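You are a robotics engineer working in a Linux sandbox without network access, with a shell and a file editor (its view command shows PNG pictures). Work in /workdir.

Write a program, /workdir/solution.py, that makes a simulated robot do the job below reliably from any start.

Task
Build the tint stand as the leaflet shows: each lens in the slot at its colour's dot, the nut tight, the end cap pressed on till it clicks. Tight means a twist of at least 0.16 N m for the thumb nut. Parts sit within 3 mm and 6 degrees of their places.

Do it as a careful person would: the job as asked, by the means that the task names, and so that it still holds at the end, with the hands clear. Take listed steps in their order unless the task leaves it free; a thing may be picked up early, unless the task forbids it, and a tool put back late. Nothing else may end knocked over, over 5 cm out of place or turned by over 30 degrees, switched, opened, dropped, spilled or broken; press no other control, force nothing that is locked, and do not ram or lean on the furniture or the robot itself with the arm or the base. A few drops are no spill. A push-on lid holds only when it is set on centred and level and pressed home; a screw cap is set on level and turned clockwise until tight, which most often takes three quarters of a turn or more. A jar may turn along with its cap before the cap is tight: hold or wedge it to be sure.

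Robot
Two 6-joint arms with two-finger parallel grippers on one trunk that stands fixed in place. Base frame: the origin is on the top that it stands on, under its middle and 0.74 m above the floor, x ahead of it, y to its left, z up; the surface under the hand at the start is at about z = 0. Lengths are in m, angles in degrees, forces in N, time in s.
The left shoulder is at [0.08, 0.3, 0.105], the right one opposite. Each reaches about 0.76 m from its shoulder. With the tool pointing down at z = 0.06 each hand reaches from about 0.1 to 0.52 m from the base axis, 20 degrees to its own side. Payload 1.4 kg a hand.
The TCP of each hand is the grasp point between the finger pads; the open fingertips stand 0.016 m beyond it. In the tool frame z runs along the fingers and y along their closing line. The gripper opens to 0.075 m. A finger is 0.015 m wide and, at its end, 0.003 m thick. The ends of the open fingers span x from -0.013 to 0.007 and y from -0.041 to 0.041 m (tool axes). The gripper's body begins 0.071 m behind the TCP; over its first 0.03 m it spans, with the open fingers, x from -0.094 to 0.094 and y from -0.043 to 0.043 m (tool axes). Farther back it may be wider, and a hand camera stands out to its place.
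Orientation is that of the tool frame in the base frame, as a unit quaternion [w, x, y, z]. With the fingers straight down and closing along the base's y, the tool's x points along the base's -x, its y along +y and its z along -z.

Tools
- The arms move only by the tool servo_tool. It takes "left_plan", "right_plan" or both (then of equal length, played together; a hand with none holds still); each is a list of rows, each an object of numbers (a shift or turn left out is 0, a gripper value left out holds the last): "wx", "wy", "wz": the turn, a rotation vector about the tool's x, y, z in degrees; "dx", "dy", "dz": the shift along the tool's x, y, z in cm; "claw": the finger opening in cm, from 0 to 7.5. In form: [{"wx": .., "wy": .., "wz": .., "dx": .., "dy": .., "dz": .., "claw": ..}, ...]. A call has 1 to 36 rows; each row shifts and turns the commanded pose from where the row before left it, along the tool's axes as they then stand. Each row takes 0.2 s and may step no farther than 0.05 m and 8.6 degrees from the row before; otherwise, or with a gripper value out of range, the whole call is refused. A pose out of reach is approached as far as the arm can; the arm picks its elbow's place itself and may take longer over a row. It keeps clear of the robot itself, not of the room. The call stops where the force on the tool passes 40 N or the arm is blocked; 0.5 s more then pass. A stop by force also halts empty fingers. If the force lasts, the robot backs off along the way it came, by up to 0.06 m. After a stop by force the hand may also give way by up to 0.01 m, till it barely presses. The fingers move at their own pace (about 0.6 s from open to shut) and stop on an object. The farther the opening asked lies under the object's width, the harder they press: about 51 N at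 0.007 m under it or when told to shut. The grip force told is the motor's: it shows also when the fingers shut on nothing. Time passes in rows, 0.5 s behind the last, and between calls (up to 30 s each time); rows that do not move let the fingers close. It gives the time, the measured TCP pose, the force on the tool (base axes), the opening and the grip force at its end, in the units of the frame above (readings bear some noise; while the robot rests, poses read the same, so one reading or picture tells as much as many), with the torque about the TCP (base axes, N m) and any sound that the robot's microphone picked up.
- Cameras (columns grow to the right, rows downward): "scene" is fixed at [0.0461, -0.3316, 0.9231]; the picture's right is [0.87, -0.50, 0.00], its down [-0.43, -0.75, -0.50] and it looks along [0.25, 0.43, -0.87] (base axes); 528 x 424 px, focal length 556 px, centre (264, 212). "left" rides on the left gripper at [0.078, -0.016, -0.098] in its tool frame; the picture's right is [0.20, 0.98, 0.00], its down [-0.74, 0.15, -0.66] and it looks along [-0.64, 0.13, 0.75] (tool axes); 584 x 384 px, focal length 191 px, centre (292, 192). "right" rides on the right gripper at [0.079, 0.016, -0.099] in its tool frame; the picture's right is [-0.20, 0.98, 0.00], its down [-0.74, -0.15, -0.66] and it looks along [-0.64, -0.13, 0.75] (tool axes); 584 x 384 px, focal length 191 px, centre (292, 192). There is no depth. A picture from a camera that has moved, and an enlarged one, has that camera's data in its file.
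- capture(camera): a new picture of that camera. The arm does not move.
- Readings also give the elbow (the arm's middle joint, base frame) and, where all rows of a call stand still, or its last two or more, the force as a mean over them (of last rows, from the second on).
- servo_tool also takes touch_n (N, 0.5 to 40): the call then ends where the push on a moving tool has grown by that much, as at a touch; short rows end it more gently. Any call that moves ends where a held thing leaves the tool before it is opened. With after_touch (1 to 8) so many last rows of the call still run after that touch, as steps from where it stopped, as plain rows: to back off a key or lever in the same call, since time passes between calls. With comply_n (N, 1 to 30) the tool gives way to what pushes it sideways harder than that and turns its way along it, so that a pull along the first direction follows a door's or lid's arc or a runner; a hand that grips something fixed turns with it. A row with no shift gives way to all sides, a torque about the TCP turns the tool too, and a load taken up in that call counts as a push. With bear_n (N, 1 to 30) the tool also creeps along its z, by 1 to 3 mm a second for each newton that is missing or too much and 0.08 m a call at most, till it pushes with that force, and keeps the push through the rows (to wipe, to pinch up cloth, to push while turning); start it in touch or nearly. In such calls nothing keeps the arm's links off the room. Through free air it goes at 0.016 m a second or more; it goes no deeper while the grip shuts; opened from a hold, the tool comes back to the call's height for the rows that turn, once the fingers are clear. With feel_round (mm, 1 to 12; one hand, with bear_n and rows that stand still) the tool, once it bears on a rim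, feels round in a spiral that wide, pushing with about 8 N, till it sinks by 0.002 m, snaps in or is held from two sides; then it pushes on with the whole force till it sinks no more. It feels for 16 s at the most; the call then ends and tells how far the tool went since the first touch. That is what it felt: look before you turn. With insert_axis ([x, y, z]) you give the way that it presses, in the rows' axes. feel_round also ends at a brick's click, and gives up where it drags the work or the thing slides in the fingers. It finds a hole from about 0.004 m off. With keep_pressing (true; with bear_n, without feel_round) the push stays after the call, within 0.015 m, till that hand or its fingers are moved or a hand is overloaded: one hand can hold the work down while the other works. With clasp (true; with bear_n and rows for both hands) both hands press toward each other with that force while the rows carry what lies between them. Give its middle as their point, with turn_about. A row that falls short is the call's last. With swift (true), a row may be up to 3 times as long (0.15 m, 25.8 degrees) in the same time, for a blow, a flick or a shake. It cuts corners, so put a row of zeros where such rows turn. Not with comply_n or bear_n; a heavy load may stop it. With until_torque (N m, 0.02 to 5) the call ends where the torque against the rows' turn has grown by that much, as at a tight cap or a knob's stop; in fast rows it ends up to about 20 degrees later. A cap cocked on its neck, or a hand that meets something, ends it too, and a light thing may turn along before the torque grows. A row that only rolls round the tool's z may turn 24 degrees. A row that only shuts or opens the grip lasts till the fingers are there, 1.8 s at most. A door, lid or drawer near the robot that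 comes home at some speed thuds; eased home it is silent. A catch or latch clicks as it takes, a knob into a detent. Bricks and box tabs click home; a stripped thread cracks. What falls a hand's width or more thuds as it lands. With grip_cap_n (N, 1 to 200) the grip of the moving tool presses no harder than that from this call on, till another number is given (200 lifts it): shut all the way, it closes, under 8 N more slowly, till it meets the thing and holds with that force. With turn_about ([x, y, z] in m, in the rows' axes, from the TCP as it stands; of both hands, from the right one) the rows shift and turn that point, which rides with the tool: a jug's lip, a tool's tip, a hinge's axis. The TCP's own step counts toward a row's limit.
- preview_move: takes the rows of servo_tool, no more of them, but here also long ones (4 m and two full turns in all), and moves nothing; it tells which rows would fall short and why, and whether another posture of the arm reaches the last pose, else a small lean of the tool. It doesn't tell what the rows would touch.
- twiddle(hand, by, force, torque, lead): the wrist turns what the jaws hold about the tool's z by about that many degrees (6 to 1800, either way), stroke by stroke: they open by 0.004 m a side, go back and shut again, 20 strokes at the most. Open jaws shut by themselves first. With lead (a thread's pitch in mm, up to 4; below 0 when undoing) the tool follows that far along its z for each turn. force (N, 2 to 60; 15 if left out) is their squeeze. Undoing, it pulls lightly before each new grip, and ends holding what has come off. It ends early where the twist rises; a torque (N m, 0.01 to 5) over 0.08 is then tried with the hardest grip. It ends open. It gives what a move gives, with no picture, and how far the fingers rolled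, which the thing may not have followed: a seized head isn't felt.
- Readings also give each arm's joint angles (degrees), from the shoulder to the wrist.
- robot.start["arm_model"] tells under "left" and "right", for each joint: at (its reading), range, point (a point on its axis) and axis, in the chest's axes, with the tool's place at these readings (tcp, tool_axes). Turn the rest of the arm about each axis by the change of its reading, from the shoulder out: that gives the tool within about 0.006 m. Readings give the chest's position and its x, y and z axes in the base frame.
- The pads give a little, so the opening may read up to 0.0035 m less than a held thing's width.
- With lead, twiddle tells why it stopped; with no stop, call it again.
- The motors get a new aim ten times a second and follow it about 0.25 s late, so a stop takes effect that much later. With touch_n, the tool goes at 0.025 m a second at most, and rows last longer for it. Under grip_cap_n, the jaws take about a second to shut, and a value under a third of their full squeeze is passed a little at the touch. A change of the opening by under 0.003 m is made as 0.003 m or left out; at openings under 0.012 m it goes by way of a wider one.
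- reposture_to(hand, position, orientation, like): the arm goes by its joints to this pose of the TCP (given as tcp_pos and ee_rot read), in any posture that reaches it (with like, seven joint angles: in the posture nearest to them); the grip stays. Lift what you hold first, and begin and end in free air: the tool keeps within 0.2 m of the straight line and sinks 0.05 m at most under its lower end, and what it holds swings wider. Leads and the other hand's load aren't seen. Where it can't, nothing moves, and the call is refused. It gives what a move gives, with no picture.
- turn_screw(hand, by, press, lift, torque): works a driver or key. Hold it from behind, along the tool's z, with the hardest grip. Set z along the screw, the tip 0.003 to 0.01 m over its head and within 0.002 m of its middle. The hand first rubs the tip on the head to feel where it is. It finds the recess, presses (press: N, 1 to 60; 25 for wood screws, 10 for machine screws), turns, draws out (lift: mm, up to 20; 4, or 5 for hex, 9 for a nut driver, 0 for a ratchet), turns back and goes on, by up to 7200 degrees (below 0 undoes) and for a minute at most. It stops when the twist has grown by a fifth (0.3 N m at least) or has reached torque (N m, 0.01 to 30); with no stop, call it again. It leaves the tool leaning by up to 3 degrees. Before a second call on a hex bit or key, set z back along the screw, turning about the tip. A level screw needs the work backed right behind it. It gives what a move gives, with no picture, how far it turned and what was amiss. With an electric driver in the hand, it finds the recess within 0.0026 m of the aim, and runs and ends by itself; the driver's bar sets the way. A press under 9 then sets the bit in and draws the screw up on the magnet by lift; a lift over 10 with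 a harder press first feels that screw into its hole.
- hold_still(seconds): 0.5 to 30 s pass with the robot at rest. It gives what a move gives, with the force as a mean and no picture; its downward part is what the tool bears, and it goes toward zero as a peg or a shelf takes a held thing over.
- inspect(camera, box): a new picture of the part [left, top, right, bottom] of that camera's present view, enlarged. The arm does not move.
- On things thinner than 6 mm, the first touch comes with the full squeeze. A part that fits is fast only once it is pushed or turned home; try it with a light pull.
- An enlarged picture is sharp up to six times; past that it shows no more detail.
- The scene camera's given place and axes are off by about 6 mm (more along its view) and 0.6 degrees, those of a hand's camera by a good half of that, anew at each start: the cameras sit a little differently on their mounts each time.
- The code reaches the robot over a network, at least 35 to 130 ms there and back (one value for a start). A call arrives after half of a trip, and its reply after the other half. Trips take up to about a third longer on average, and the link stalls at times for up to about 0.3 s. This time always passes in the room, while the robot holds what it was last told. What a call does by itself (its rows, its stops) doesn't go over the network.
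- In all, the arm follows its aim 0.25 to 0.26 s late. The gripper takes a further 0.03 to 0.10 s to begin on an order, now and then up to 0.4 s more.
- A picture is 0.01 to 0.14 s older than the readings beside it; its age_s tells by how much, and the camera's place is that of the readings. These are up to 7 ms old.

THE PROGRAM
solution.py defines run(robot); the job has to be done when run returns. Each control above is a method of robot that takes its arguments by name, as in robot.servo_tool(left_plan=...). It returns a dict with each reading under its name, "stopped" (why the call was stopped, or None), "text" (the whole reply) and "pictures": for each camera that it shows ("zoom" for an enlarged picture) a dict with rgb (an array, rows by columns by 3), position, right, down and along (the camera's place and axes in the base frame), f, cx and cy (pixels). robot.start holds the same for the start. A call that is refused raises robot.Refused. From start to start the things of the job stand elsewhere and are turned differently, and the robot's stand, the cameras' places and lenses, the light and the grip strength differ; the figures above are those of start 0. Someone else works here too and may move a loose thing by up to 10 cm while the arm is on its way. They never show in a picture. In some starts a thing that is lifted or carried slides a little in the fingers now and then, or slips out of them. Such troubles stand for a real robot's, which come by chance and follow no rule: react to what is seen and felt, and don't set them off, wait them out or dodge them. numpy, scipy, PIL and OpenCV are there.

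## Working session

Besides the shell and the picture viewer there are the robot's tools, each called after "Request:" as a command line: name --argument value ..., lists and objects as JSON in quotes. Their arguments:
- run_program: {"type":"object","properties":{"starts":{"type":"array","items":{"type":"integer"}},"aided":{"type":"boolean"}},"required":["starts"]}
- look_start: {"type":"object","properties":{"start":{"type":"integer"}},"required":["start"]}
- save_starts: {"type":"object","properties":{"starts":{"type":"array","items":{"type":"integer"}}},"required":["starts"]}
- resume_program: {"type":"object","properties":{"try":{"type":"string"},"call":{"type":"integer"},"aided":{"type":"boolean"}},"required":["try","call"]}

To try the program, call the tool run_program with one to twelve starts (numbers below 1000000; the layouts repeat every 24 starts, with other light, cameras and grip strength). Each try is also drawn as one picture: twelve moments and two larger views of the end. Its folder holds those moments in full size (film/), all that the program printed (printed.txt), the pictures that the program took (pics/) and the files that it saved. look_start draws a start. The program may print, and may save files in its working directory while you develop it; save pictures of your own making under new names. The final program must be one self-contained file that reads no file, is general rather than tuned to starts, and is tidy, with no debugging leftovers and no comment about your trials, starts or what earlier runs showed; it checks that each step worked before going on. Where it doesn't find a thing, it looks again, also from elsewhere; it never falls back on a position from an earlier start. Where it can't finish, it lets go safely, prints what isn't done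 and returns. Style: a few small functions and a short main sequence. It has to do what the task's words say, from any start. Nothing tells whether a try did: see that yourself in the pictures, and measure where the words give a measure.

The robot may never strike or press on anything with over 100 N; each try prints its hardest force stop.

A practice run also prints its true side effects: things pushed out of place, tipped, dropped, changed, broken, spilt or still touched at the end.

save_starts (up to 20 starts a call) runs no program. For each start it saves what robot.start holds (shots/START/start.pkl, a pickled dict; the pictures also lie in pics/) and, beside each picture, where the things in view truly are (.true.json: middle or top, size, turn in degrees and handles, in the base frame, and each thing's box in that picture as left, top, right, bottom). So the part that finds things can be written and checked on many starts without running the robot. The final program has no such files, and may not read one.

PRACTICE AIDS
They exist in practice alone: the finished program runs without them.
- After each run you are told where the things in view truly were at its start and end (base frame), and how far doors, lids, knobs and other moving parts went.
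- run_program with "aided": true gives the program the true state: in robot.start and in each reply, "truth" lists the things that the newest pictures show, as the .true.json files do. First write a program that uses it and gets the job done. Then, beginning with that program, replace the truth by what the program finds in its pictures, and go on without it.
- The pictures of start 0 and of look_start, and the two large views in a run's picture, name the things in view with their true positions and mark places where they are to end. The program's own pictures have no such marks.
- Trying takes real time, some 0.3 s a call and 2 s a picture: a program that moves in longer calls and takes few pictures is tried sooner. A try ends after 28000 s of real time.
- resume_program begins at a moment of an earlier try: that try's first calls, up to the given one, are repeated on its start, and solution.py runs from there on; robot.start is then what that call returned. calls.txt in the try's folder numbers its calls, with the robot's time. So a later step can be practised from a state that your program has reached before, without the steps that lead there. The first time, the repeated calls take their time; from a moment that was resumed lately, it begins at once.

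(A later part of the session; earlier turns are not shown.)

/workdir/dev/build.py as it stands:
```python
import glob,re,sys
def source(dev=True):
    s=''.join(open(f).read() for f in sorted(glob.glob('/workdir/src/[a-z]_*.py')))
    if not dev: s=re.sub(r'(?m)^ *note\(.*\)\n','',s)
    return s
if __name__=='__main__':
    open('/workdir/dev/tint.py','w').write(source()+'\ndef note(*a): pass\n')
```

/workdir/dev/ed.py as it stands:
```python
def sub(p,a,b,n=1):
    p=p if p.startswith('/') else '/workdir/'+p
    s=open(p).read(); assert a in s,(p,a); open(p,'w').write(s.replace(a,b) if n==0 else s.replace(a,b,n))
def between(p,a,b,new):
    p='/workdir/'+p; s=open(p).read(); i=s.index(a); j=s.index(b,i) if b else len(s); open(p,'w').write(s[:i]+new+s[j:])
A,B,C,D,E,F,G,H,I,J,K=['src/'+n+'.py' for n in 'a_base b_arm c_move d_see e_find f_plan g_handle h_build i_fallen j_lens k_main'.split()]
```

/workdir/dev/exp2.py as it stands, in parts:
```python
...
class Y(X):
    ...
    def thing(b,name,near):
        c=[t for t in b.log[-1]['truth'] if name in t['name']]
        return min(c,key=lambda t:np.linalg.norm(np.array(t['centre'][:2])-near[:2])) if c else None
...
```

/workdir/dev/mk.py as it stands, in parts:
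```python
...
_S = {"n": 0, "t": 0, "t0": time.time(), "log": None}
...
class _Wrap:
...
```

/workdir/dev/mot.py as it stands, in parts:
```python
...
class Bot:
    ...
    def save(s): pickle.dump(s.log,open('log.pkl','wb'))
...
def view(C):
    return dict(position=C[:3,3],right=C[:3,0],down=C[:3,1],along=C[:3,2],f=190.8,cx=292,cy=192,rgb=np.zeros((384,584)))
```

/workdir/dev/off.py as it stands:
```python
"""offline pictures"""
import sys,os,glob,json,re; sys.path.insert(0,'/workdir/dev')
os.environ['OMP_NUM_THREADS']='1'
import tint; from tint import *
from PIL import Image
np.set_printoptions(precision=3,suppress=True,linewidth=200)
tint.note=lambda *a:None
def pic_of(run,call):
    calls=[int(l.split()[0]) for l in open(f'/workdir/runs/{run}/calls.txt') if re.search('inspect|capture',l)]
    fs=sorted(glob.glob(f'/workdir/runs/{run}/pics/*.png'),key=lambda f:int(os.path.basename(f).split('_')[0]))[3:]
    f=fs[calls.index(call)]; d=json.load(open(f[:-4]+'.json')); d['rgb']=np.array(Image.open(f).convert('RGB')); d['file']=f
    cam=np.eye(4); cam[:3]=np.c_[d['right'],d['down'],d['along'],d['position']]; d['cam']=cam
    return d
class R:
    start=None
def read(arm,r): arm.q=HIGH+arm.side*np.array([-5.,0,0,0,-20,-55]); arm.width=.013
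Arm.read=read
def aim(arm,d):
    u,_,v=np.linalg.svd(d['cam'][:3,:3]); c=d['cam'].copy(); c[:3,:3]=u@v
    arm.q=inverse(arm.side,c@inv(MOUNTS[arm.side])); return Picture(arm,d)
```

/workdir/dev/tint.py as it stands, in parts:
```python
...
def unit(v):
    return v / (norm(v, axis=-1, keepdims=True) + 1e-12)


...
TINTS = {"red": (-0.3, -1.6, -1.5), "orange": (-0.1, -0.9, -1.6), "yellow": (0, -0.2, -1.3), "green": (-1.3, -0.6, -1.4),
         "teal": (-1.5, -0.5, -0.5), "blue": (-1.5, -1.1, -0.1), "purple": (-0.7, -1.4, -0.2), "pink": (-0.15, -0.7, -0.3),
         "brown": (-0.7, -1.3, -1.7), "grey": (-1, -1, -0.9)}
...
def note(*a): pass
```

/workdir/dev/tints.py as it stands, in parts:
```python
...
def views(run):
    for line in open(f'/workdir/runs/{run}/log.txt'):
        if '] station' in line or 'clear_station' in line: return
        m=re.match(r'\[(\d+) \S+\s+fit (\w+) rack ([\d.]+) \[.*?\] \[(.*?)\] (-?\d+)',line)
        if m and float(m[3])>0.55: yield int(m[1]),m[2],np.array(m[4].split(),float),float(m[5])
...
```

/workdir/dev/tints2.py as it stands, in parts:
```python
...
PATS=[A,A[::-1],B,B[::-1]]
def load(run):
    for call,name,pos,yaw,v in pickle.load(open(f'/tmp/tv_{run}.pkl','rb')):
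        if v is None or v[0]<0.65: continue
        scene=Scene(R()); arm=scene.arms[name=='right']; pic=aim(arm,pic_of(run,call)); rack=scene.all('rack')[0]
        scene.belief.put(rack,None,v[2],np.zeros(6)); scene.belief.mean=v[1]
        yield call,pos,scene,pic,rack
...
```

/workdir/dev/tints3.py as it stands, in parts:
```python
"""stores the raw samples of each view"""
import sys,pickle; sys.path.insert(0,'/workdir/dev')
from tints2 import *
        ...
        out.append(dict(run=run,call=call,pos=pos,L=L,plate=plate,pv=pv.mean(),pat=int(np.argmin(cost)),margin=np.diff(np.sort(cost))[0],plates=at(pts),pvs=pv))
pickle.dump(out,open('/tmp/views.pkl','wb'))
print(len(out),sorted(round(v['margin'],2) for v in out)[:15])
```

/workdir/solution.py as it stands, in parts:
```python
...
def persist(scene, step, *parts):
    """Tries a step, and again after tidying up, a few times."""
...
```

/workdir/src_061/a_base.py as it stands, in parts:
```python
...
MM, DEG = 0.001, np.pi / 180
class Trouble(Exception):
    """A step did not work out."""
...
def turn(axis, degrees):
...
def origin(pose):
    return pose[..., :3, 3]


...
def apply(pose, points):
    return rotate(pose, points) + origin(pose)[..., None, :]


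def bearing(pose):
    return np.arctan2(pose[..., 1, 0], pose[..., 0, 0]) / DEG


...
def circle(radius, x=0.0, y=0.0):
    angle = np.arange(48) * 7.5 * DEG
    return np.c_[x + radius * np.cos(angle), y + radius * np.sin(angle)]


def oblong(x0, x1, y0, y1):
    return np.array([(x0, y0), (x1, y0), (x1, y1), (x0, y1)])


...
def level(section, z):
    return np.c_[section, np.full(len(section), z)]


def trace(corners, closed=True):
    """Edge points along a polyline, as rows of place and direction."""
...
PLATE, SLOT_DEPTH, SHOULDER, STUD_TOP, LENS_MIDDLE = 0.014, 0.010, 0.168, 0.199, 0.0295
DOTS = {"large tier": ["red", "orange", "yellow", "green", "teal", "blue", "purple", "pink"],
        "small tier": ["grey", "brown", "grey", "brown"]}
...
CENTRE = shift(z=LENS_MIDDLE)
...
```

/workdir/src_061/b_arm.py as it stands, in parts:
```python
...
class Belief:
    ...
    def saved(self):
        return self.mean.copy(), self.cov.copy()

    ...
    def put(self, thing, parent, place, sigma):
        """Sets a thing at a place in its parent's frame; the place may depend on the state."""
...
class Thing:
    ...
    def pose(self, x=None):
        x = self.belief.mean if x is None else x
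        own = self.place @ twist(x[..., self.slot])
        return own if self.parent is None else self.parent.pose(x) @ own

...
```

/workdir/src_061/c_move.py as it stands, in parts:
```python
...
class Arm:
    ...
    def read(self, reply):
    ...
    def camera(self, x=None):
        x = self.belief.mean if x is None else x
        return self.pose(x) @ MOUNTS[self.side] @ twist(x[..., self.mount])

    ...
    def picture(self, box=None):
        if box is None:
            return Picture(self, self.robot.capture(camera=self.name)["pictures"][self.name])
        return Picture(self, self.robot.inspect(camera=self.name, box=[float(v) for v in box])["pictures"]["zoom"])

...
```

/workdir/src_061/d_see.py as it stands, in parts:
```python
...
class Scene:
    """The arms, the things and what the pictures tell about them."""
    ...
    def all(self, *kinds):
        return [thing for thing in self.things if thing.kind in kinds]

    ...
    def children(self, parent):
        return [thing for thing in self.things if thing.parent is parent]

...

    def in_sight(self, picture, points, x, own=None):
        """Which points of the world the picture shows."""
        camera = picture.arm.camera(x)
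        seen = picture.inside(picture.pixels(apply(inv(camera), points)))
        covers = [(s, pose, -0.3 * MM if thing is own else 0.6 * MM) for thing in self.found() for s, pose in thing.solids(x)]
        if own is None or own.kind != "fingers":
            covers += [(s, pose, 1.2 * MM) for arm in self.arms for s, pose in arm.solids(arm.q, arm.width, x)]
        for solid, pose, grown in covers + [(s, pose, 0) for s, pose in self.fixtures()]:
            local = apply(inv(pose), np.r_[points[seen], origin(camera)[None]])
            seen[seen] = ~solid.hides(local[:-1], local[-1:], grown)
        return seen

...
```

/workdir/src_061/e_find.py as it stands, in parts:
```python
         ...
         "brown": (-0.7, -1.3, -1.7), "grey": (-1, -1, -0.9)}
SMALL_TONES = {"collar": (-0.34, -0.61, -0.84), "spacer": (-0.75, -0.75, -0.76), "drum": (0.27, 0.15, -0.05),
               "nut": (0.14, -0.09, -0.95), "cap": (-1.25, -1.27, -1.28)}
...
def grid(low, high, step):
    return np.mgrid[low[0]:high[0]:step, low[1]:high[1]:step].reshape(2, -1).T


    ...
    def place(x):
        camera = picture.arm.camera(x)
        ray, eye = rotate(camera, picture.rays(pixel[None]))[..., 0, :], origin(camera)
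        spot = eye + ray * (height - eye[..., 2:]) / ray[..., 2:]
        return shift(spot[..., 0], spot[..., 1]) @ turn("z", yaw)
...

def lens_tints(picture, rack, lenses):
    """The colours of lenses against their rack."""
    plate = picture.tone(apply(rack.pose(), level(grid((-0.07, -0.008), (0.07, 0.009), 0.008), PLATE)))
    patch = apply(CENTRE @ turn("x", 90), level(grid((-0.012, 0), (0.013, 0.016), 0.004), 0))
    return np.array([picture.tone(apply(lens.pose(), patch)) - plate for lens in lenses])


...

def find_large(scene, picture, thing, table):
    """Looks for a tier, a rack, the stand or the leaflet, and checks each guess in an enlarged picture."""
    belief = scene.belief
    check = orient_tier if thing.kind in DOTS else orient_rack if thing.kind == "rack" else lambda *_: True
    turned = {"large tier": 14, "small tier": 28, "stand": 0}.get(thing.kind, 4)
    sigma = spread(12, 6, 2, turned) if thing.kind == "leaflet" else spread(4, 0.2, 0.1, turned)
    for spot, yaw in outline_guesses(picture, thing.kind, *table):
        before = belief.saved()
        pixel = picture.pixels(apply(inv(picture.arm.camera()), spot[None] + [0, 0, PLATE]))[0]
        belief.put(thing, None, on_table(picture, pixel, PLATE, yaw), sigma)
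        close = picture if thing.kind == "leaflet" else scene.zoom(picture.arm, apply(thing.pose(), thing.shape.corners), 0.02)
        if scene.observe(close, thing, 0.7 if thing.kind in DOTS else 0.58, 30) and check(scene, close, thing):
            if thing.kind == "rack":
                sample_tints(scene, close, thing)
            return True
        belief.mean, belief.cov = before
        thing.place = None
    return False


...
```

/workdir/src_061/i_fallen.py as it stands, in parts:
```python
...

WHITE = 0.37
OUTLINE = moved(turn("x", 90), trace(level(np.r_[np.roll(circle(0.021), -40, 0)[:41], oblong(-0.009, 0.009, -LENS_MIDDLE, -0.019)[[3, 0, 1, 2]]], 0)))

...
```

View /tmp/m2.png

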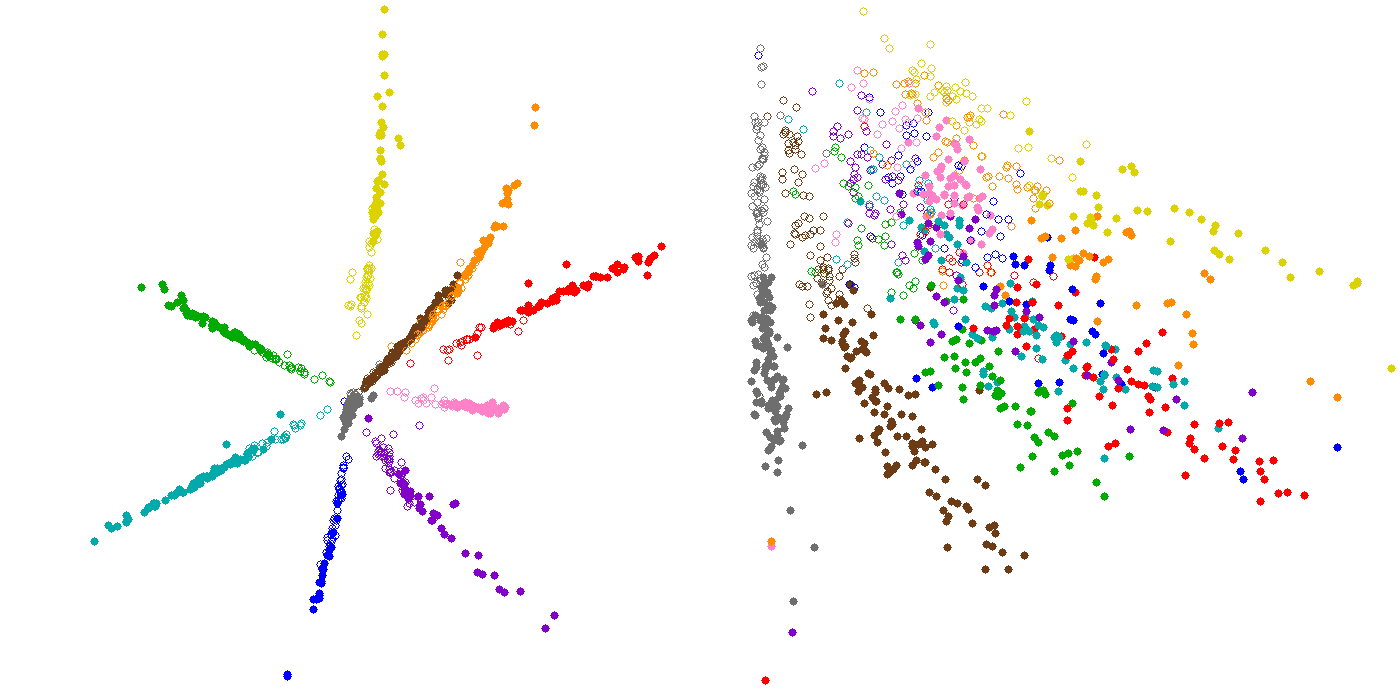

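```bash
cd /workdir && cat > /tmp/ev.py <<'EOF'
import sys,pickle,numpy as np; sys.path.insert(0,'/workdir/dev')
from tint import *
np.set_printoptions(precision=2,suppress=True,linewidth=200)
V=pickle.load(open('/tmp/views.pkl','rb'))
A=['red','brown','teal','purple','yellow','grey']; B=['grey','green','pink','orange','brown','blue']; PATS=[A,A[::-1],B,B[::-1]]
names=list(TINTS)
for lin in 0,1:
  for k in .7,.8,.85:
    def hues(t):
        a=1-np.exp(t) if lin else -np.array(t)
        return a-k*a.mean(-1,keepdims=True)
    REF=unit(hues(np.array([TINTS[c] for c in names])))
    single={c:[] for c in names}; runs={}
    for v in V:
        if v['pv']<.2: continue
        for c,l in zip(PATS[v['pat']],v['L']):
            if l['s'].mean()>.4:
                f=hues(np.median(l['t'][l['s']],0)-v['plate']); single[c].append(unit(f)); runs.setdefault(v['run'],{}).setdefault((v['pat']//2,c),[]).append(f)
    wrong=sum((np.array(single[c])@REF.T).argmax(1).__ne__(names.index(c)).sum() for c in names)
    worst={c:[] for c in names}; marg={c:[] for c in names}
    for run,d in runs.items():
        for (r,c),fs in d.items():
            ang=np.degrees(np.arccos(np.clip(REF@unit(np.sum(fs,0)),-1,1))); i=names.index(c); worst[c].append(ang[i]); marg[c].append(np.delete(ang,i).min()-ang[i])
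    print('lin',lin,'k',k,'single wrong',wrong,'of',sum(map(len,single.values())))
    print('   max angle',{c:round(max(w)) for c,w in worst.items()}); print('   min margin',{c:round(min(w)) for c,w in marg.items()})
EOF
python3 /tmp/ev.py; grep -n "TINTS\|\.tint" src/*.py | cut -c1-170
```

```text
lin 0 k 0.7 single wrong 62 of 1075
   max angle {'red': 37, 'orange': 28, 'yellow': 22, 'green': 25, 'teal': 20, 'blue': 27, 'purple': 57, 'pink': 45, 'brown': 38, 'grey': 36}
   min margin {'red': -9, 'orange': -19, 'yellow': 13, 'green': 16, 'teal': 17, 'blue': 3, 'purple': -35, 'pink': -19, 'brown': -20, 'grey': -17}
lin 0 k 0.8 single wrong 38 of 1075
   max angle {'red': 37, 'orange': 24, 'yellow': 15, 'green': 20, 'teal': 17, 'blue': 24, 'purple': 61, 'pink': 40, 'brown': 44, 'grey': 51}
   min margin {'red': -4, 'orange': -15, 'yellow': 17, 'green': 29, 'teal': 26, 'blue': 13, 'purple': -30, 'pink': -8, 'brown': -18, 'grey': -31}
lin 0 k 0.85 single wrong 29 of 1075
   max angle {'red': 34, 'orange': 21, 'yellow': 11, 'green': 18, 'teal': 15, 'blue': 21, 'purple': 62, 'pink': 37, 'brown': 46, 'grey': 63}
   min margin {'red': -1, 'orange': -13, 'yellow': 19, 'green': 41, 'teal': 29, 'blue': 19, 'purple': -22, 'pink': -2, 'brown': -11, 'grey': -44}
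lin 1 k 0.7 single wrong 52 of 1075
   max angle {'red': 28, 'orange': 18, 'yellow': 25, 'green': 60, 'teal': 18, 'blue': 27, 'purple': 49, 'pink': 64, 'brown': 26, 'grey': 164}
   min margin {'red': -17, 'orange': -6, 'yellow': 17, 'green': 11, 'teal': 11, 'blue': 3, 'purple': -31, 'pink': -11, 'brown': -15, 'grey': -78}
lin 1 k 0.8 single wrong 32 of 1075
   max angle {'red': 28, 'orange': 15, 'yellow': 18, 'green': 47, 'teal': 18, 'blue': 24, 'purple': 55, 'pink': 47, 'brown': 34, 'grey': 158}
   min margin {'red': -14, 'orange': -3, 'yellow': 22, 'green': 22, 'teal': 21, 'blue': 8, 'purple': -28, 'pink': -3, 'brown': -17, 'grey': -85}
lin 1 k 0.85 single wrong 23 of 1075
   max angle {'red': 26, 'orange': 13, 'yellow': 15, 'green': 38, 'teal': 16, 'blue': 21, 'purple': 57, 'pink': 38, 'brown': 39, 'grey': 153}
   min margin {'red': -10, 'orange': -1, 'yellow': 25, 'green': 31, 'teal': 28, 'blue': 11, 'purple': -23, 'pink': -1, 'brown': -17, 'grey': -90}
src/b_arm.py:132:        self.tint = np.zeros(3)
src/e_find.py:5:TINTS = {"red": (-0.3, -1.6, -1.5), "orange": (-0.1, -0.9, -1.6), "yellow": (0, -0.2, -1.3), "green": (-1.3, -0.6, -1.4),
src/e_find.py:73:    wanted = unit(np.array([TINTS[colour] for colour in DOTS[tier.kind]]))
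src/e_find.py:94:            lens.tint = lens.tint + tint
src/e_find.py:103:        scores.append(np.sum(lens_tints(picture, rack, lenses) * unit(np.array([TINTS[lens.colour] for lens in lenses]))))
src/e_find.py:113:    likeness = unit(np.array([lens.tint for lens in scene.all("lens")])) @ unit(np.array([TINTS[c] for c in colours])).T
src/g_handle.py:22:    return [thing for thing in scene.things if (not thing.tint.any() if thing.kind == "lens" else not thing.known())]
src/i_fallen.py:11:    tints, wanted = picture.tones - table - WHITE, np.array(TINTS[lens.colour])
```

```bash
cd /workdir && cat > /tmp/ev2.py <<'EOF'
import sys,pickle,numpy as np; sys.path.insert(0,'/workdir/dev')
from tints2 import *
np.set_printoptions(precision=2,suppress=True,linewidth=200)
V=pickle.load(open('/tmp/views.pkl','rb')); names=list(TINTS)
hues=lambda t:t-.8*t.mean(-1,keepdims=True)
S=[]
for v in V:
    if v['pv']<.2: continue
    for c,l in zip(PATS[v['pat']],v['L']):
        if l['s'].mean()>.4: S.append((c,np.median(l['t'][l['s']],0)-v['plate'],v,l))
REF={c:unit(np.median([unit(hues(t)) for cc,t,_,_ in S if cc==c],0)) for c in names}
for c in names: print(c,REF[c],unit(hues(np.array(TINTS[c]))))
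bad=[]
for c,t,v,l in S:
    ang=np.degrees(np.arccos(np.clip(np.array([REF[k] for k in names])@unit(hues(t)),-1,1)))
    if names[ang.argmin()]!=c: print(v['run'],v['call'],c,'->',names[ang.argmin()],t,'vis %.2f face %.2f pv %.2f'%(l['s'].mean(),l['face'],v['pv']),v['plate']); bad.append((v['run'],v['call']))
bad=list(dict.fromkeys(bad)); print(bad)
ims=[cv2.putText(cv2.resize(pic_of(*b)['rgb'],(350,230),interpolation=cv2.INTER_AREA),'%s %d'%b,(3,14),0,.5,(255,255,0)) for b in bad][:16]
ims+=[0*ims[0]]*(-len(ims)%4)
Image.fromarray(np.vstack([np.hstack(ims[k:k+4]) for k in range(0,len(ims),4)])).save('/tmp/m3.png')
EOF
python3 /tmp/ev2.py
```

```text
red [ 0.5  -0.62 -0.61] [ 0.55 -0.63 -0.54]
orange [ 0.57 -0.29 -0.77] [ 0.54 -0.19 -0.82]
yellow [ 0.36  0.21 -0.91] [ 0.4  0.2 -0.9]
green [-0.65  0.33 -0.69] [-0.58  0.39 -0.72]
teal [-0.99  0.08  0.12] [-0.96  0.19  0.19]
blue [-0.68 -0.52  0.52] [-0.73 -0.36  0.58]
purple [-0.28 -0.9   0.32] [-0.1  -0.88  0.46]
pink [ 0.44 -0.89 -0.14] [ 0.37 -0.93  0.02]
brown [-0.03 -0.57 -0.82] [ 0.35 -0.38 -0.86]
grey [-0.62 -0.61 -0.49] [-0.66 -0.66 -0.37]
056_start14 59 brown -> orange [-0.32 -0.54 -0.68] vis 1.00 face 0.30 pv 1.00 [5.58 5.58 5.58]
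056_start14 59 purple -> pink [-0.12 -0.34 -0.15] vis 1.00 face 0.20 pv 1.00 [5.58 5.58 5.58]
056_start14 59 grey -> brown [-0.16 -0.26 -0.32] vis 1.00 face 0.19 pv 1.00 [5.58 5.58 5.58]
056_start14 72 purple -> brown [-1.06 -1.19 -1.23] vis 0.40 face 0.30 pv 0.81 [5.58 5.58 5.58]
056_start14 72 grey -> brown [-0.43 -0.52 -0.58] vis 1.00 face 0.32 pv 0.81 [5.58 5.58 5.58]
056_start16 36 grey -> yellow [0.49 0.48 0.47] vis 1.00 face 0.21 pv 0.69 [4.4  4.36 4.38]
056_start16 36 green -> yellow [0.45 0.64 0.4 ] vis 1.00 face 0.20 pv 0.69 [4.4  4.36 4.38]
056_start16 36 blue -> teal [-0.06 -0.04 -0.05] vis 0.98 face 0.10 pv 0.69 [4.4  4.36 4.38]
056_start16 64 red -> grey [-1.31 -1.31 -1.28] vis 0.57 face 0.34 pv 0.50 [5.3  5.27 5.25]
056_start18 30 pink -> grey [-1.05 -1.04 -1.01] vis 0.95 face 0.36 pv 0.46 [5.43 5.38 5.37]
056_start18 30 orange -> grey [-1.04 -1.03 -1.  ] vis 0.64 face 0.29 pv 0.46 [5.43 5.38 5.37]
056_start22 21 grey -> brown [-0.03 -0.03 -0.05] vis 1.00 face 0.13 pv 1.00 [5.22 5.15 5.08]
060_start38 87 purple -> grey [-1.19 -1.25 -1.17] vis 1.00 face 0.30 pv 0.81 [5.47 5.4  5.37]
060_start39 33 grey -> brown [-0.14 -0.18 -0.2 ] vis 1.00 face 0.10 pv 0.80 [5.58 5.58 5.53]
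060_start40 67 brown -> grey [-0.74 -0.74 -0.72] vis 0.52 face 0.11 pv 0.96 [5.48 5.41 5.36]
060_start41 20 pink -> brown [-0.34 -0.51 -0.43] vis 1.00 face 0.18 pv 1.00 [5.48 5.48 5.46]
061_start65 20 pink -> brown [-0.32 -0.49 -0.43] vis 1.00 face 0.18 pv 1.00 [5.52 5.45 5.44]
061_start65 69 pink -> brown [-0.2  -0.33 -0.3 ] vis 1.00 face 0.07 pv 1.00 [5.47 5.41 5.39]
061_start65 78 pink -> red [-0.19 -0.33 -0.28] vis 1.00 face 0.07 pv 1.00 [5.46 5.39 5.37]
061_start78 96 grey -> brown [-0.06 -0.07 -0.09] vis 1.00 face 0.06 pv 1.00 [5.36 5.29 5.22]
[('056_start14', 59), ('056_start14', 72), ('056_start16', 36), ('056_start16', 64), ('056_start18', 30), ('056_start22', 21), ('060_start38', 87), ('060_start39', 33), ('060_start40', 67), ('060_start41', 20), ('061_start65', 20), ('061_start65', 69), ('061_start65', 78), ('061_start78', 96)]
```

View /tmp/m3.png

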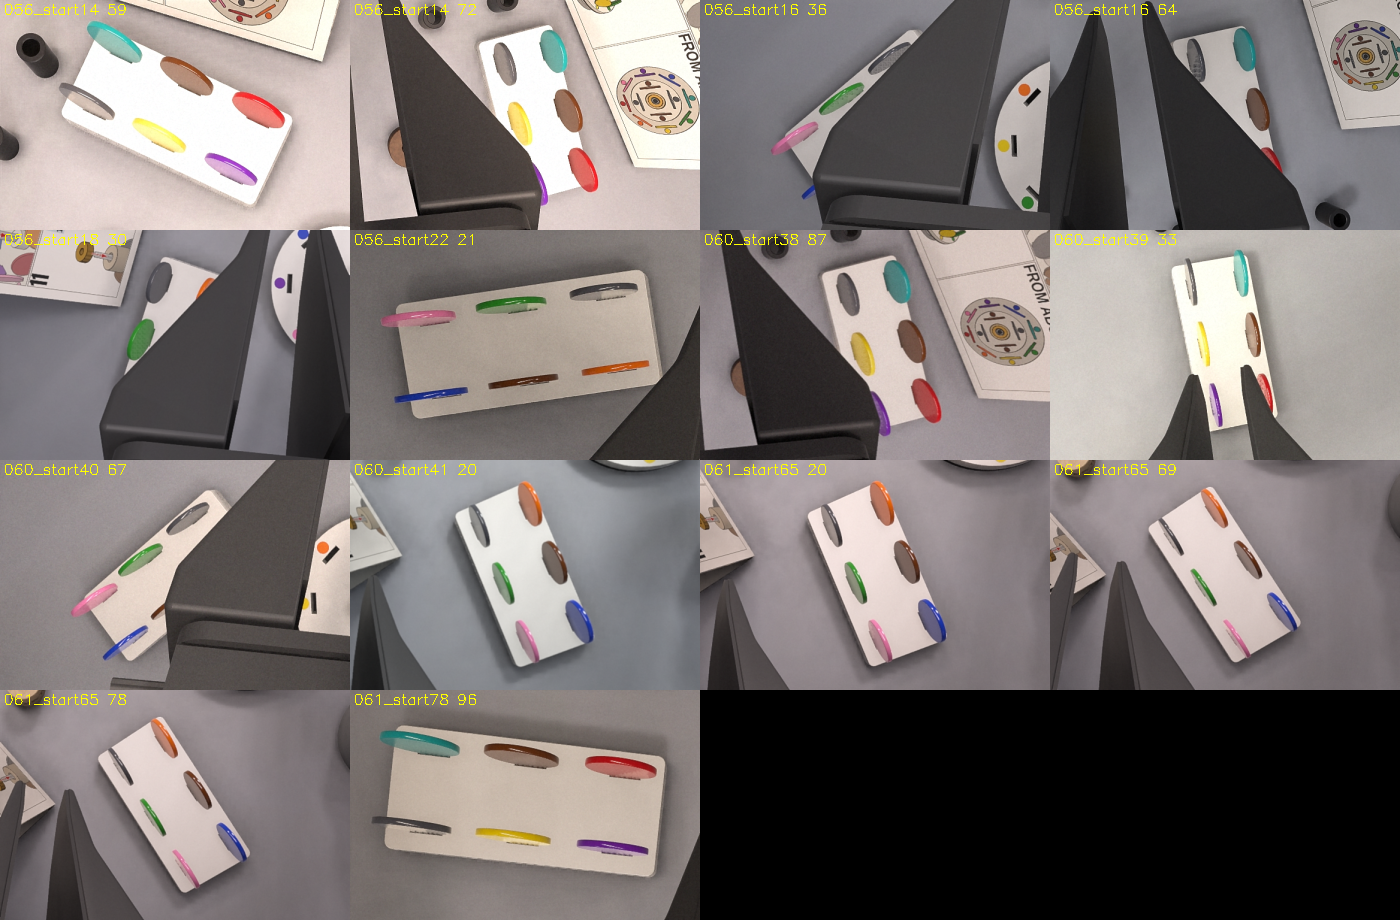

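```bash
cd /workdir && cat > /tmp/e2.py <<'EOF'
import sys; sys.path.insert(0, "dev")
from ed import *
sub(D, '''    def in_sight(self, picture, points, x, own=None):
        """Which points of the world the picture shows."""''', '''    def in_sight(self, picture, points, x, own=None, berth=1.2 * MM):
        """Which points of the world the picture shows, by sight lines that give the arms this berth."""''')
sub(D, "covers += [(s, pose, 1.2 * MM) for arm", "covers += [(s, pose, berth) for arm")
EOF
python3 /tmp/e2.py; python3 dev/build.py; cat > dev/tints4.py <<'EOF'
import sys,pickle; sys.path.insert(0,'/workdir/dev')
from tints2 import *
V={(v['run'],v['call']):v for v in pickle.load(open('/tmp/views.pkl','rb'))}
out=[]
for run in open('/tmp/runs.txt').read().split():
    for call,pos,scene,pic,rack in load(run):
        if (run,call) not in V: continue
        x=scene.belief.mean; v=dict(run=run,call=call,pat=V[run,call]['pat'],L=[])
        def tone(pts,own):
            s=scene.in_sight(pic,pts,x,own,5*MM); return (pic.tone(pts[s]) if s.any() else np.full(3,np.nan)),s.mean()
        v['plate'],v['pv']=tone(apply(rack.pose(), level(grid((-0.07, -0.008), (0.07, 0.009), 0.008), PLATE+1e-3)),rack)
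        v['table'],v['tv']=tone(apply(rack.pose(), trace(level(oblong(-.11,.11,-.065,.065),0))[:,:3]),rack)
        patch=apply(CENTRE @ turn("x", 90), level(grid((-0.012, 0), (0.013, 0.016), 0.004), 0))
        arc=apply(CENTRE @ turn("x", 90), level(circle(0.022),0)); arc=arc[arc[:,2]>0.04]
        for l in scene.children(rack):
            eye=origin(inv(l.pose())@pic.arm.camera())
            v['L'].append(dict(t=pic.tone(apply(l.pose(),patch)),s=scene.in_sight(pic,apply(l.pose(),arc),x,l,5*MM).mean(),face=abs(eye[1])/norm(eye-[0,0,.03])))
        out.append(v)
pickle.dump(out,open('/tmp/views4.pkl','wb'))
for v in out:
    if v['pv']>.3 and v['tv']>.2: v['d']=v['plate']-v['table']
for run in sorted({v['run'] for v in out}):
    d=np.array([v['d'] for v in out if v['run']==run and 'd' in v]); print(run,len(d),'light',d.mean(1).round(2),'hue',(d-d.mean(1,keepdims=True)).mean(0),(d-d.mean(1,keepdims=True)).std(0).max().round(3),'clip',sum(v['plate'].max()>5.56 for v in out if v['run']==run))
EOF
python3 dev/tints4.py; sed -n '/^def oblong/,/^$/p;/^def circle/,/^$/p;/^def trace/,/^$/p' src/a_base.py; grep -n '"rack"\|"lens"' src/a_base.py
```

```text
056_start12 5 light [0.35 0.34 0.38 0.36 0.38] hue [ 0.037  0.01  -0.047] 0.003 clip 0
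056_start13 4 light [0.34 0.37 0.33 0.37] hue [ 0.025  0.012 -0.037] 0.003 clip 0
056_start14 4 light [0.32 0.33 0.19 0.31] hue [-0.019  0.014  0.005] 0.04 clip 2
056_start15 5 light [0.34 0.35 0.33 0.37 0.32] hue [ 0.027  0.014 -0.041] 0.009 clip 1
056_start16 3 light [0.39 0.37 0.35] hue [ 0.034  0.011 -0.044] 0.002 clip 0
056_start18 4 light [0.41 0.33 0.41 0.36] hue [ 0.032  0.014 -0.046] 0.002 clip 0
056_start19 4 light [0.34 0.37 0.35 0.29] hue [ 0.03   0.011 -0.04 ] 0.003 clip 0
056_start20 4 light [0.35 0.35 0.38 0.38] hue [ 0.034  0.013 -0.047] 0.006 clip 0
056_start21 7 light [0.37 0.39 0.37 0.37 0.37 0.39 0.32] hue [ 0.036  0.012 -0.047] 0.007 clip 0
056_start22 5 light [0.32 0.36 0.33 0.4  0.31] hue [ 0.034  0.012 -0.046] 0.003 clip 0
056_start23 4 light [0.37 0.37 0.36 0.4 ] hue [ 0.036  0.01  -0.046] 0.003 clip 0
060_start36 3 light [0.34 0.34 0.32] hue [ 0.027  0.009 -0.036] 0.003 clip 0
060_start37 5 light [0.37 0.34 0.34 0.33 0.36] hue [ 0.029  0.011 -0.04 ] 0.006 clip 1
060_start38 5 light [0.39 0.32 0.33 0.32 0.43] hue [ 0.016  0.016 -0.032] 0.007 clip 0
060_start39 7 light [0.32 0.27 0.32 0.31 0.35 0.34 0.29] hue [ 0.018  0.011 -0.029] 0.016 clip 3
060_start40 4 light [0.36 0.37 0.37 0.35] hue [ 0.032  0.009 -0.041] 0.003 clip 2
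060_start41 3 light [0.4  0.41 0.28] hue [ 0.034  0.008 -0.041] 0.003 clip 1
060_start42 4 light [0.33 0.39 0.3  0.33] hue [ 0.027  0.012 -0.04 ] 0.001 clip 0
060_start43 4 light [0.4  0.35 0.29 0.39] hue [ 0.03   0.01  -0.041] 0.003 clip 0
060_start44 8 light [0.35 0.34 0.38 0.29 0.33 0.34 0.36 0.29] hue [ 0.011  0.019 -0.031] 0.019 clip 6
060_start45 8 light [0.37 0.35 0.37 0.36 0.34 0.34 0.4  0.37] hue [ 0.028  0.011 -0.04 ] 0.003 clip 1
060_start46 7 light [0.32 0.3  0.36 0.31 0.39 0.29 0.3 ] hue [ 0.031  0.013 -0.044] 0.003 clip 0
060_start47 6 light [0.37 0.4  0.36 0.37 0.35 0.39] hue [ 0.029  0.01  -0.039] 0.004 clip 0
061_start65 9 light [0.39 0.4  0.27 0.36 0.36 0.28 0.39 0.28 0.28] hue [ 0.021  0.013 -0.034] 0.004 clip 2
061_start68 6 light [0.36 0.35 0.34 0.37 0.39 0.33] hue [ 0.035  0.011 -0.046] 0.006 clip 0
061_start70 7 light [0.33 0.33 0.37 0.32 0.39 0.31 0.34] hue [ 0.033  0.013 -0.046] 0.002 clip 0
061_start72 6 light [0.36 0.31 0.38 0.34 0.32 0.32] hue [ 0.038  0.012 -0.05 ] 0.003 clip 0
061_start73 6 light [0.37 0.35 0.37 0.29 0.36 0.34] hue [ 0.035  0.011 -0.046] 0.003 clip 0
061_start74 7 light [0.32 0.3  0.41 0.32 0.5  0.29 0.3 ] hue [ 0.033  0.014 -0.047] 0.004 clip 0
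061_start75 4 light [0.35 0.38 0.31 0.36] hue [ 0.032  0.012 -0.043] 0.002 clip 0
061_start76 6 light [0.35 0.39 0.34 0.34 0.34 0.4 ] hue [ 0.031  0.012 -0.044] 0.003 clip 0
061_start77 6 light [0.29 0.35 0.35 0.31 0.33 0.36] hue [ 0.027  0.01  -0.037] 0.005 clip 0
061_start78 4 light [0.37 0.35 0.34 0.38] hue [ 0.029  0.013 -0.042] 0.005 clip 0
def circle(radius, x=0.0, y=0.0):
    angle = np.arange(48) * 7.5 * DEG
    return np.c_[x + radius * np.cos(angle), y + radius * np.sin(angle)]

def oblong(x0, x1, y0, y1):
    return np.array([(x0, y0), (x1, y0), (x1, y1), (x0, y1)])

def trace(corners, closed=True):
    """Edge points along a polyline, as rows of place and direction."""
    corners = np.array(corners, float)
    corners = np.r_[corners, corners[:1]] if closed else corners
    steps = np.diff(corners, axis=0)
    ends = np.r_[0, np.cumsum(norm(steps, axis=1))]
    count = int(np.clip(ends[-1] / (2 * MM), 2, 56))
    along = (np.arange(count) + 0.5) * ends[-1] / count
    i = np.searchsorted(ends, along) - 1
    return np.c_[corners[i] + unit(steps[i]) * (along - ends[i])[:, None], unit(steps[i])]

245:    "lens": Shape(LENS, [], 0.037, 0.004, back=0.035),
247:    "rack": Shape([block(-0.083, 0.083, -0.0385, 0.0385, 0, PLATE)]),
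```

```bash
cd /workdir && cat > /tmp/ev4.py <<'EOF'
import sys,pickle,numpy as np,itertools; sys.path.insert(0,'/workdir/dev')
from tint import *
np.set_printoptions(precision=2,suppress=True,linewidth=200)
V=pickle.load(open('/tmp/views4.pkl','rb'))
A=['red','brown','teal','purple','yellow','grey']; B=['grey','green','pink','orange','brown','blue']; PATS=[A,A[::-1],B,B[::-1]]
names=list(TINTS); W=np.array([.38,.36,.31])
for k in .8,.85,.9:
    hues=lambda t:t-k*t.mean(-1,keepdims=True)
    S=[(c,l['t']-v['table']-W,v,l) for v in V if v['tv']>.25 for c,l in zip(PATS[v['pat']],v['L']) if l['s']>.99]
    MEDS={c:np.median([t/norm(t) for cc,t,_,_ in S if cc==c],0) for c in names}
    if k==.8: print({c:tuple((1.8*MEDS[c]).round(2).tolist()) for c in names})
    for label,T in ('own',MEDS),('tints',{**TINTS,'brown':MEDS['brown'],'grey':MEDS['grey']}):
        REF=unit(hues(np.array([T[c] for c in names]))); runs={}; wrong=[]
        for c,t,v,l in S:
            runs.setdefault(v['run'],{}).setdefault((v['pat']//2,c),[]).append(hues(t))
            g=names[(REF@hues(t)).argmax()]
            if g!=c: wrong.append((v['run'][4:],v['call'],c,g,t))
        worst={c:[] for c in names}; marg={c:[] for c in names}
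        for run,d in runs.items():
            for (r,c),fs in d.items():
                ang=np.degrees(np.arccos(np.clip(REF@unit(np.sum(fs,0)),-1,1))); i=names.index(c); worst[c].append(ang[i]); marg[c].append(np.delete(ang,i).min()-ang[i])
        print('k',k,label,'single wrong',len(wrong),'of',len(S),'lenses per run',sorted(len(d) for d in runs.values())[:8])
        print('   max angle',{c:round(max(w)) for c,w in worst.items()}); print('   min margin',{c:round(min(w)) for c,w in marg.items()})
        if k==.85 and label=='own':
            for w in wrong: print('      ',*w)
EOF
python3 /tmp/ev4.py
```

```text
{'red': (-0.37, -1.25, -1.24), 'orange': (-0.02, -0.93, -1.54), 'yellow': (-0.17, -0.31, -1.77), 'green': (-1.2, -0.56, -1.22), 'teal': (-1.52, -0.69, -0.68), 'blue': (-1.35, -1.16, -0.23), 'purple': (-0.94, -1.45, -0.49), 'pink': (-0.2, -1.6, -0.81), 'brown': (-0.81, -1.07, -1.2), 'grey': (-1.07, -1.05, -1.0)}
k 0.8 own single wrong 0 of 874 lenses per run [10, 10, 11, 11, 12, 12, 12, 12]
   max angle {'red': 5, 'orange': 8, 'yellow': 21, 'green': 6, 'teal': 9, 'blue': 7, 'purple': 11, 'pink': 11, 'brown': 15, 'grey': 13}
   min margin {'red': 18, 'orange': 11, 'yellow': 19, 'green': 48, 'teal': 39, 'blue': 28, 'purple': 27, 'pink': 22, 'brown': 7, 'grey': 32}
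k 0.8 tints single wrong 1 of 874 lenses per run [10, 10, 11, 11, 12, 12, 12, 12]
   max angle {'red': 10, 'orange': 10, 'yellow': 25, 'green': 8, 'teal': 15, 'blue': 13, 'purple': 19, 'pink': 17, 'brown': 15, 'grey': 13}
   min margin {'red': 17, 'orange': 13, 'yellow': 11, 'green': 46, 'teal': 28, 'blue': 27, 'purple': 24, 'pink': 12, 'brown': 6, 'grey': 32}
k 0.85 own single wrong 1 of 874 lenses per run [10, 10, 11, 11, 12, 12, 12, 12]
   max angle {'red': 5, 'orange': 7, 'yellow': 20, 'green': 6, 'teal': 7, 'blue': 6, 'purple': 10, 'pink': 9, 'brown': 15, 'grey': 16}
   min margin {'red': 19, 'orange': 13, 'yellow': 21, 'green': 52, 'teal': 42, 'blue': 31, 'purple': 28, 'pink': 24, 'brown': 3, 'grey': 32}
       start22 21 brown orange [-0.68 -1.11 -1.47]
k 0.85 tints single wrong 1 of 874 lenses per run [10, 10, 11, 11, 12, 12, 12, 12]
   max angle {'red': 8, 'orange': 9, 'yellow': 24, 'green': 7, 'teal': 12, 'blue': 12, 'purple': 16, 'pink': 15, 'brown': 15, 'grey': 16}
   min margin {'red': 18, 'orange': 14, 'yellow': 13, 'green': 49, 'teal': 31, 'blue': 29, 'purple': 28, 'pink': 13, 'brown': 3, 'grey': 35}
k 0.9 own single wrong 3 of 874 lenses per run [10, 10, 11, 11, 12, 12, 12, 12]
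   max angle {'red': 5, 'orange': 7, 'yellow': 20, 'green': 4, 'teal': 6, 'blue': 4, 'purple': 9, 'pink': 6, 'brown': 13, 'grey': 21}
   min margin {'red': 21, 'orange': 15, 'yellow': 23, 'green': 54, 'teal': 44, 'blue': 34, 'purple': 29, 'pink': 26, 'brown': 1, 'grey': 21}
k 0.9 tints single wrong 3 of 874 lenses per run [10, 10, 11, 11, 12, 12, 12, 12]
   max angle {'red': 7, 'orange': 8, 'yellow': 23, 'green': 7, 'teal': 9, 'blue': 11, 'purple': 12, 'pink': 14, 'brown': 13, 'grey': 21}
   min margin {'red': 18, 'orange': 13, 'yellow': 15, 'green': 51, 'teal': 35, 'blue': 31, 'purple': 29, 'pink': 13, 'brown': 1, 'grey': 23}
```

```bash
cd /workdir && cat > /tmp/e3.py <<'EOF'
import sys; sys.path.insert(0, "dev")
from ed import *
sub(E, '''SMALL_TONES = {''', '''LENS_TINTS = {**TINTS, "brown": (-0.8, -1.1, -1.3), "grey": (-1, -1, -0.95)}  # a lens lets some of the ground through
WHITE = np.array([0.38, 0.36, 0.31])  # against the table
SMALL_TONES = {''')
sub(I, "WHITE = 0.37\n", "")
between(E, "def lens_tints(", "def find_large(", '''def hues(tints):
    """Tints with most of their depth taken out, since that changes with the view."""
    return tints - 0.8 * np.mean(tints, -1, keepdims=True)


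def wanted_hues(colours):
    return unit(hues(np.array([LENS_TINTS[colour] for colour in colours])))


def lens_tints(scene, picture, rack):
    """The colours of a rack's lenses, measured against the table round it; zeros for those that are not in plain sight."""
    shown = lambda thing, points: scene.in_sight(picture, apply(thing.pose(), points), scene.belief.mean, thing, 5 * MM)
    lenses, ground = scene.children(rack), trace(level(oblong(-0.11, 0.11, -0.065, 0.065), 0))[:, :3]
    ground = apply(rack.pose(), ground[shown(rack, ground)])
    if len(ground) < 15:
        return np.zeros((len(lenses), 3))
    face, brow = [apply(CENTRE @ turn("x", 90), level(spots, 0)) for spots in (grid((-0.012, 0), (0.013, 0.016), 0.004), circle(0.022)[5:20])]
    return np.array([(picture.tone(apply(lens.pose(), face)) - picture.tone(ground) - WHITE) * shown(lens, brow).all() for lens in lenses])


def sample_tints(scene, picture, rack):
    """Adds what a picture shows of the colours of a rack's lenses to their earlier samples."""
    for lens, tint in zip(scene.children(rack), lens_tints(scene, picture, rack)):
        lens.tint = lens.tint + tint


def orient_rack(scene, picture, rack):
    """Checks a rack by the colours of its lenses; once those are named they also tell its ends apart."""
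    def turn_round():
        scene.belief.put(rack, None, lambda x: rack.pose(x) @ turn("z", 180), np.zeros(6))
        return np.sum(hues(lens_tints(scene, picture, rack)) * wanted_hues(colours))
    colours = [lens.colour for lens in scene.children(rack)]
    if not colours:
        return True
    if None in colours:
        depths = norm(lens_tints(scene, picture, rack), axis=1)
        return np.sum(depths > 0.45) > 0.6 * np.sum(depths > 0)
    scores = turn_round(), turn_round()
    if scores[0] > scores[1]:
        turn_round()
    return max(scores) > 0.1


def name_lenses(scene):
    """Shares the dots' colours out among the lenses; forgets the samples if some lens does not look like its colour."""
    lenses, colours = scene.all("lens"), DOTS["large tier"] + DOTS["small tier"]
    matches = unit(hues(np.array([lens.tint for lens in lenses]))) @ wanted_hues(colours).T
    rows, columns = linear_sum_assignment(-matches)
    note("names", [colours[k] for k in columns], matches[rows, columns].round(2), (matches[rows, columns] - matches.max(1)).round(2))
    if (matches[rows, columns] < np.maximum(matches.max(1) - 0.04, 0.85)).any():
        for lens in lenses:
            lens.tint = np.zeros(3)
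        raise Trouble("cannot tell the colours of the lenses")
    for lens, k in zip(lenses, columns):
        lens.colour = colours[k]


''')
EOF
python3 /tmp/e3.py; python3 dev/build.py; cat > dev/tints5.py <<'EOF'
import sys,pickle; sys.path.insert(0,'/workdir/dev')
from tints2 import *
V={(v['run'],v['call']):v for v in pickle.load(open('/tmp/views.pkl','rb'))}
LOG=[]; tint.note=lambda *a:LOG.append(a)
rng=np.random.default_rng(0); okf=[];oko=[]
for run in open('/tmp/runs.txt').read().split():
    T=np.zeros((2,6,3))
    for call,pos,scene,pic,rack in load(run):
        if (run,call) not in V: continue
        p=V[run,call]['pat']; t=lens_tints(scene,pic,rack); T[p//2]+=t[::-1] if p%2 else t
        okf.append(orient_rack(scene,pic,rack))
        if not okf[-1]: print('   first check fails',run,call,norm(t,axis=1))
        # re-finding: named lenses, either way round (all present)
        for flip in 0,1:
            before=scene.belief.saved(); place=rack.place.copy(); pose=rack.pose()
            for l,c in zip(scene.children(rack),PATS[p]): l.colour=c
            if flip: scene.belief.put(rack,None,lambda x:rack.pose(x)@turn('z',180),np.zeros(6))
            r=orient_rack(scene,pic,rack); oko.append((bool(r),abs(bearing(inv(pose)@rack.pose()))<5))
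            scene.belief.mean,scene.belief.cov=before; rack.place=place
    if not T.any(): continue
    scene=Scene(R())
    for l,t in zip(scene.all('lens'),T.reshape(-1,3)): l.tint=t
    n=(norm(T,axis=2)>0).sum()
    if n<12: print(run,'only',n); continue
    try: name_lenses(scene); print(run,[l.colour for l in scene.all('lens')]==A+B,LOG[-1][2].min(),LOG[-1][3].min())
    except Trouble as e: print(run,e,LOG[-1])
from collections import Counter
print(np.mean(okf),Counter(oko))
EOF
python3 dev/tints5.py
```

```text
056_start12 True 0.98 0.0
056_start13 True 0.97 0.0
056_start14 True 0.91 0.0
056_start15 True 0.98 0.0
   first check fails 056_start16 48 [0. 0. 0. 0. 0. 0.]
056_start16 True 0.97 0.0
   first check fails 056_start18 62 [0. 0. 0. 0. 0. 0.]
   first check fails 056_start18 68 [0. 0. 0. 0. 0. 0.]
056_start18 True 0.97 0.0
056_start19 True 0.99 0.0
056_start20 True 0.99 0.0
   first check fails 056_start21 36 [0. 0. 0. 0. 0. 0.]
   first check fails 056_start21 82 [0. 0. 0. 0. 0. 0.]
056_start21 only 11
056_start22 True 0.98 0.0
   first check fails 056_start23 35 [0. 0. 0. 0. 0. 0.]
   first check fails 056_start23 59 [0. 0. 0. 0. 0. 0.]
056_start23 True 0.96 0.0
   first check fails 060_start36 67 [0. 0. 0. 0. 0. 0.]
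060_start36 True 0.97 0.0
   first check fails 060_start37 78 [0. 0. 0. 0. 0. 0.]
060_start37 True 0.97 0.0
060_start38 True 0.98 0.0
060_start39 True 0.98 0.0
   first check fails 060_start40 76 [0. 0. 0. 0. 0. 0.]
060_start40 True 0.98 0.0
060_start41 True 0.98 0.0
   first check fails 060_start42 101 [0. 0. 0. 0. 0. 0.]
060_start42 True 0.96 0.0
   first check fails 060_start43 102 [0. 0. 0. 0. 0. 0.]
060_start43 True 0.97 0.0
060_start44 True 0.98 0.0
   first check fails 060_start45 76 [0. 0. 0. 0. 0. 0.]
060_start45 only 11
060_start46 True 0.98 0.0
060_start47 True 0.97 0.0
061_start65 True 0.98 0.0
061_start68 True 0.98 0.0
061_start70 True 0.97 0.0
   first check fails 061_start72 60 [0. 0. 0. 0. 0. 0.]
   first check fails 061_start72 66 [0. 0. 0. 0. 0. 0.]
061_start72 only 10
   first check fails 061_start73 31 [0. 0. 0. 0. 0. 0.]
   first check fails 061_start73 88 [0. 0. 0. 0. 0. 0.]
061_start73 True 0.98 0.0
061_start74 only 10
   first check fails 061_start75 87 [0. 0. 0. 0. 0. 0.]
061_start75 True 0.98 0.0
   first check fails 061_start76 98 [0. 0. 0. 0. 0. 0.]
061_start76 True 0.95 0.0
061_start77 True 0.98 0.0
061_start78 True 0.98 0.0
0.9120370370370371 Counter({(True, np.True_): 394, (False, np.True_): 19, (False, np.False_): 19})
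```

```bash
cd /workdir && python3 dev/mk.py log && cp solution.py /tmp/full_log.py && cat >> solution.py <<'EOF'


def run(robot):
    robot = _Wrap(robot)
    scene = Scene(robot)
    persist(scene, get_ready)
    A = ['red','brown','teal','purple','yellow','grey']; B = ['grey','green','pink','orange','brown','blue']
    got = [[l.colour for l in scene.children(r)] for r in scene.all("rack")]
    print("NAMES", all(g in (A, A[::-1], B, B[::-1]) for g in got), "troubles", scene.troubles, "calls", _S["n"])
EOF
```

```text
(no output)
```

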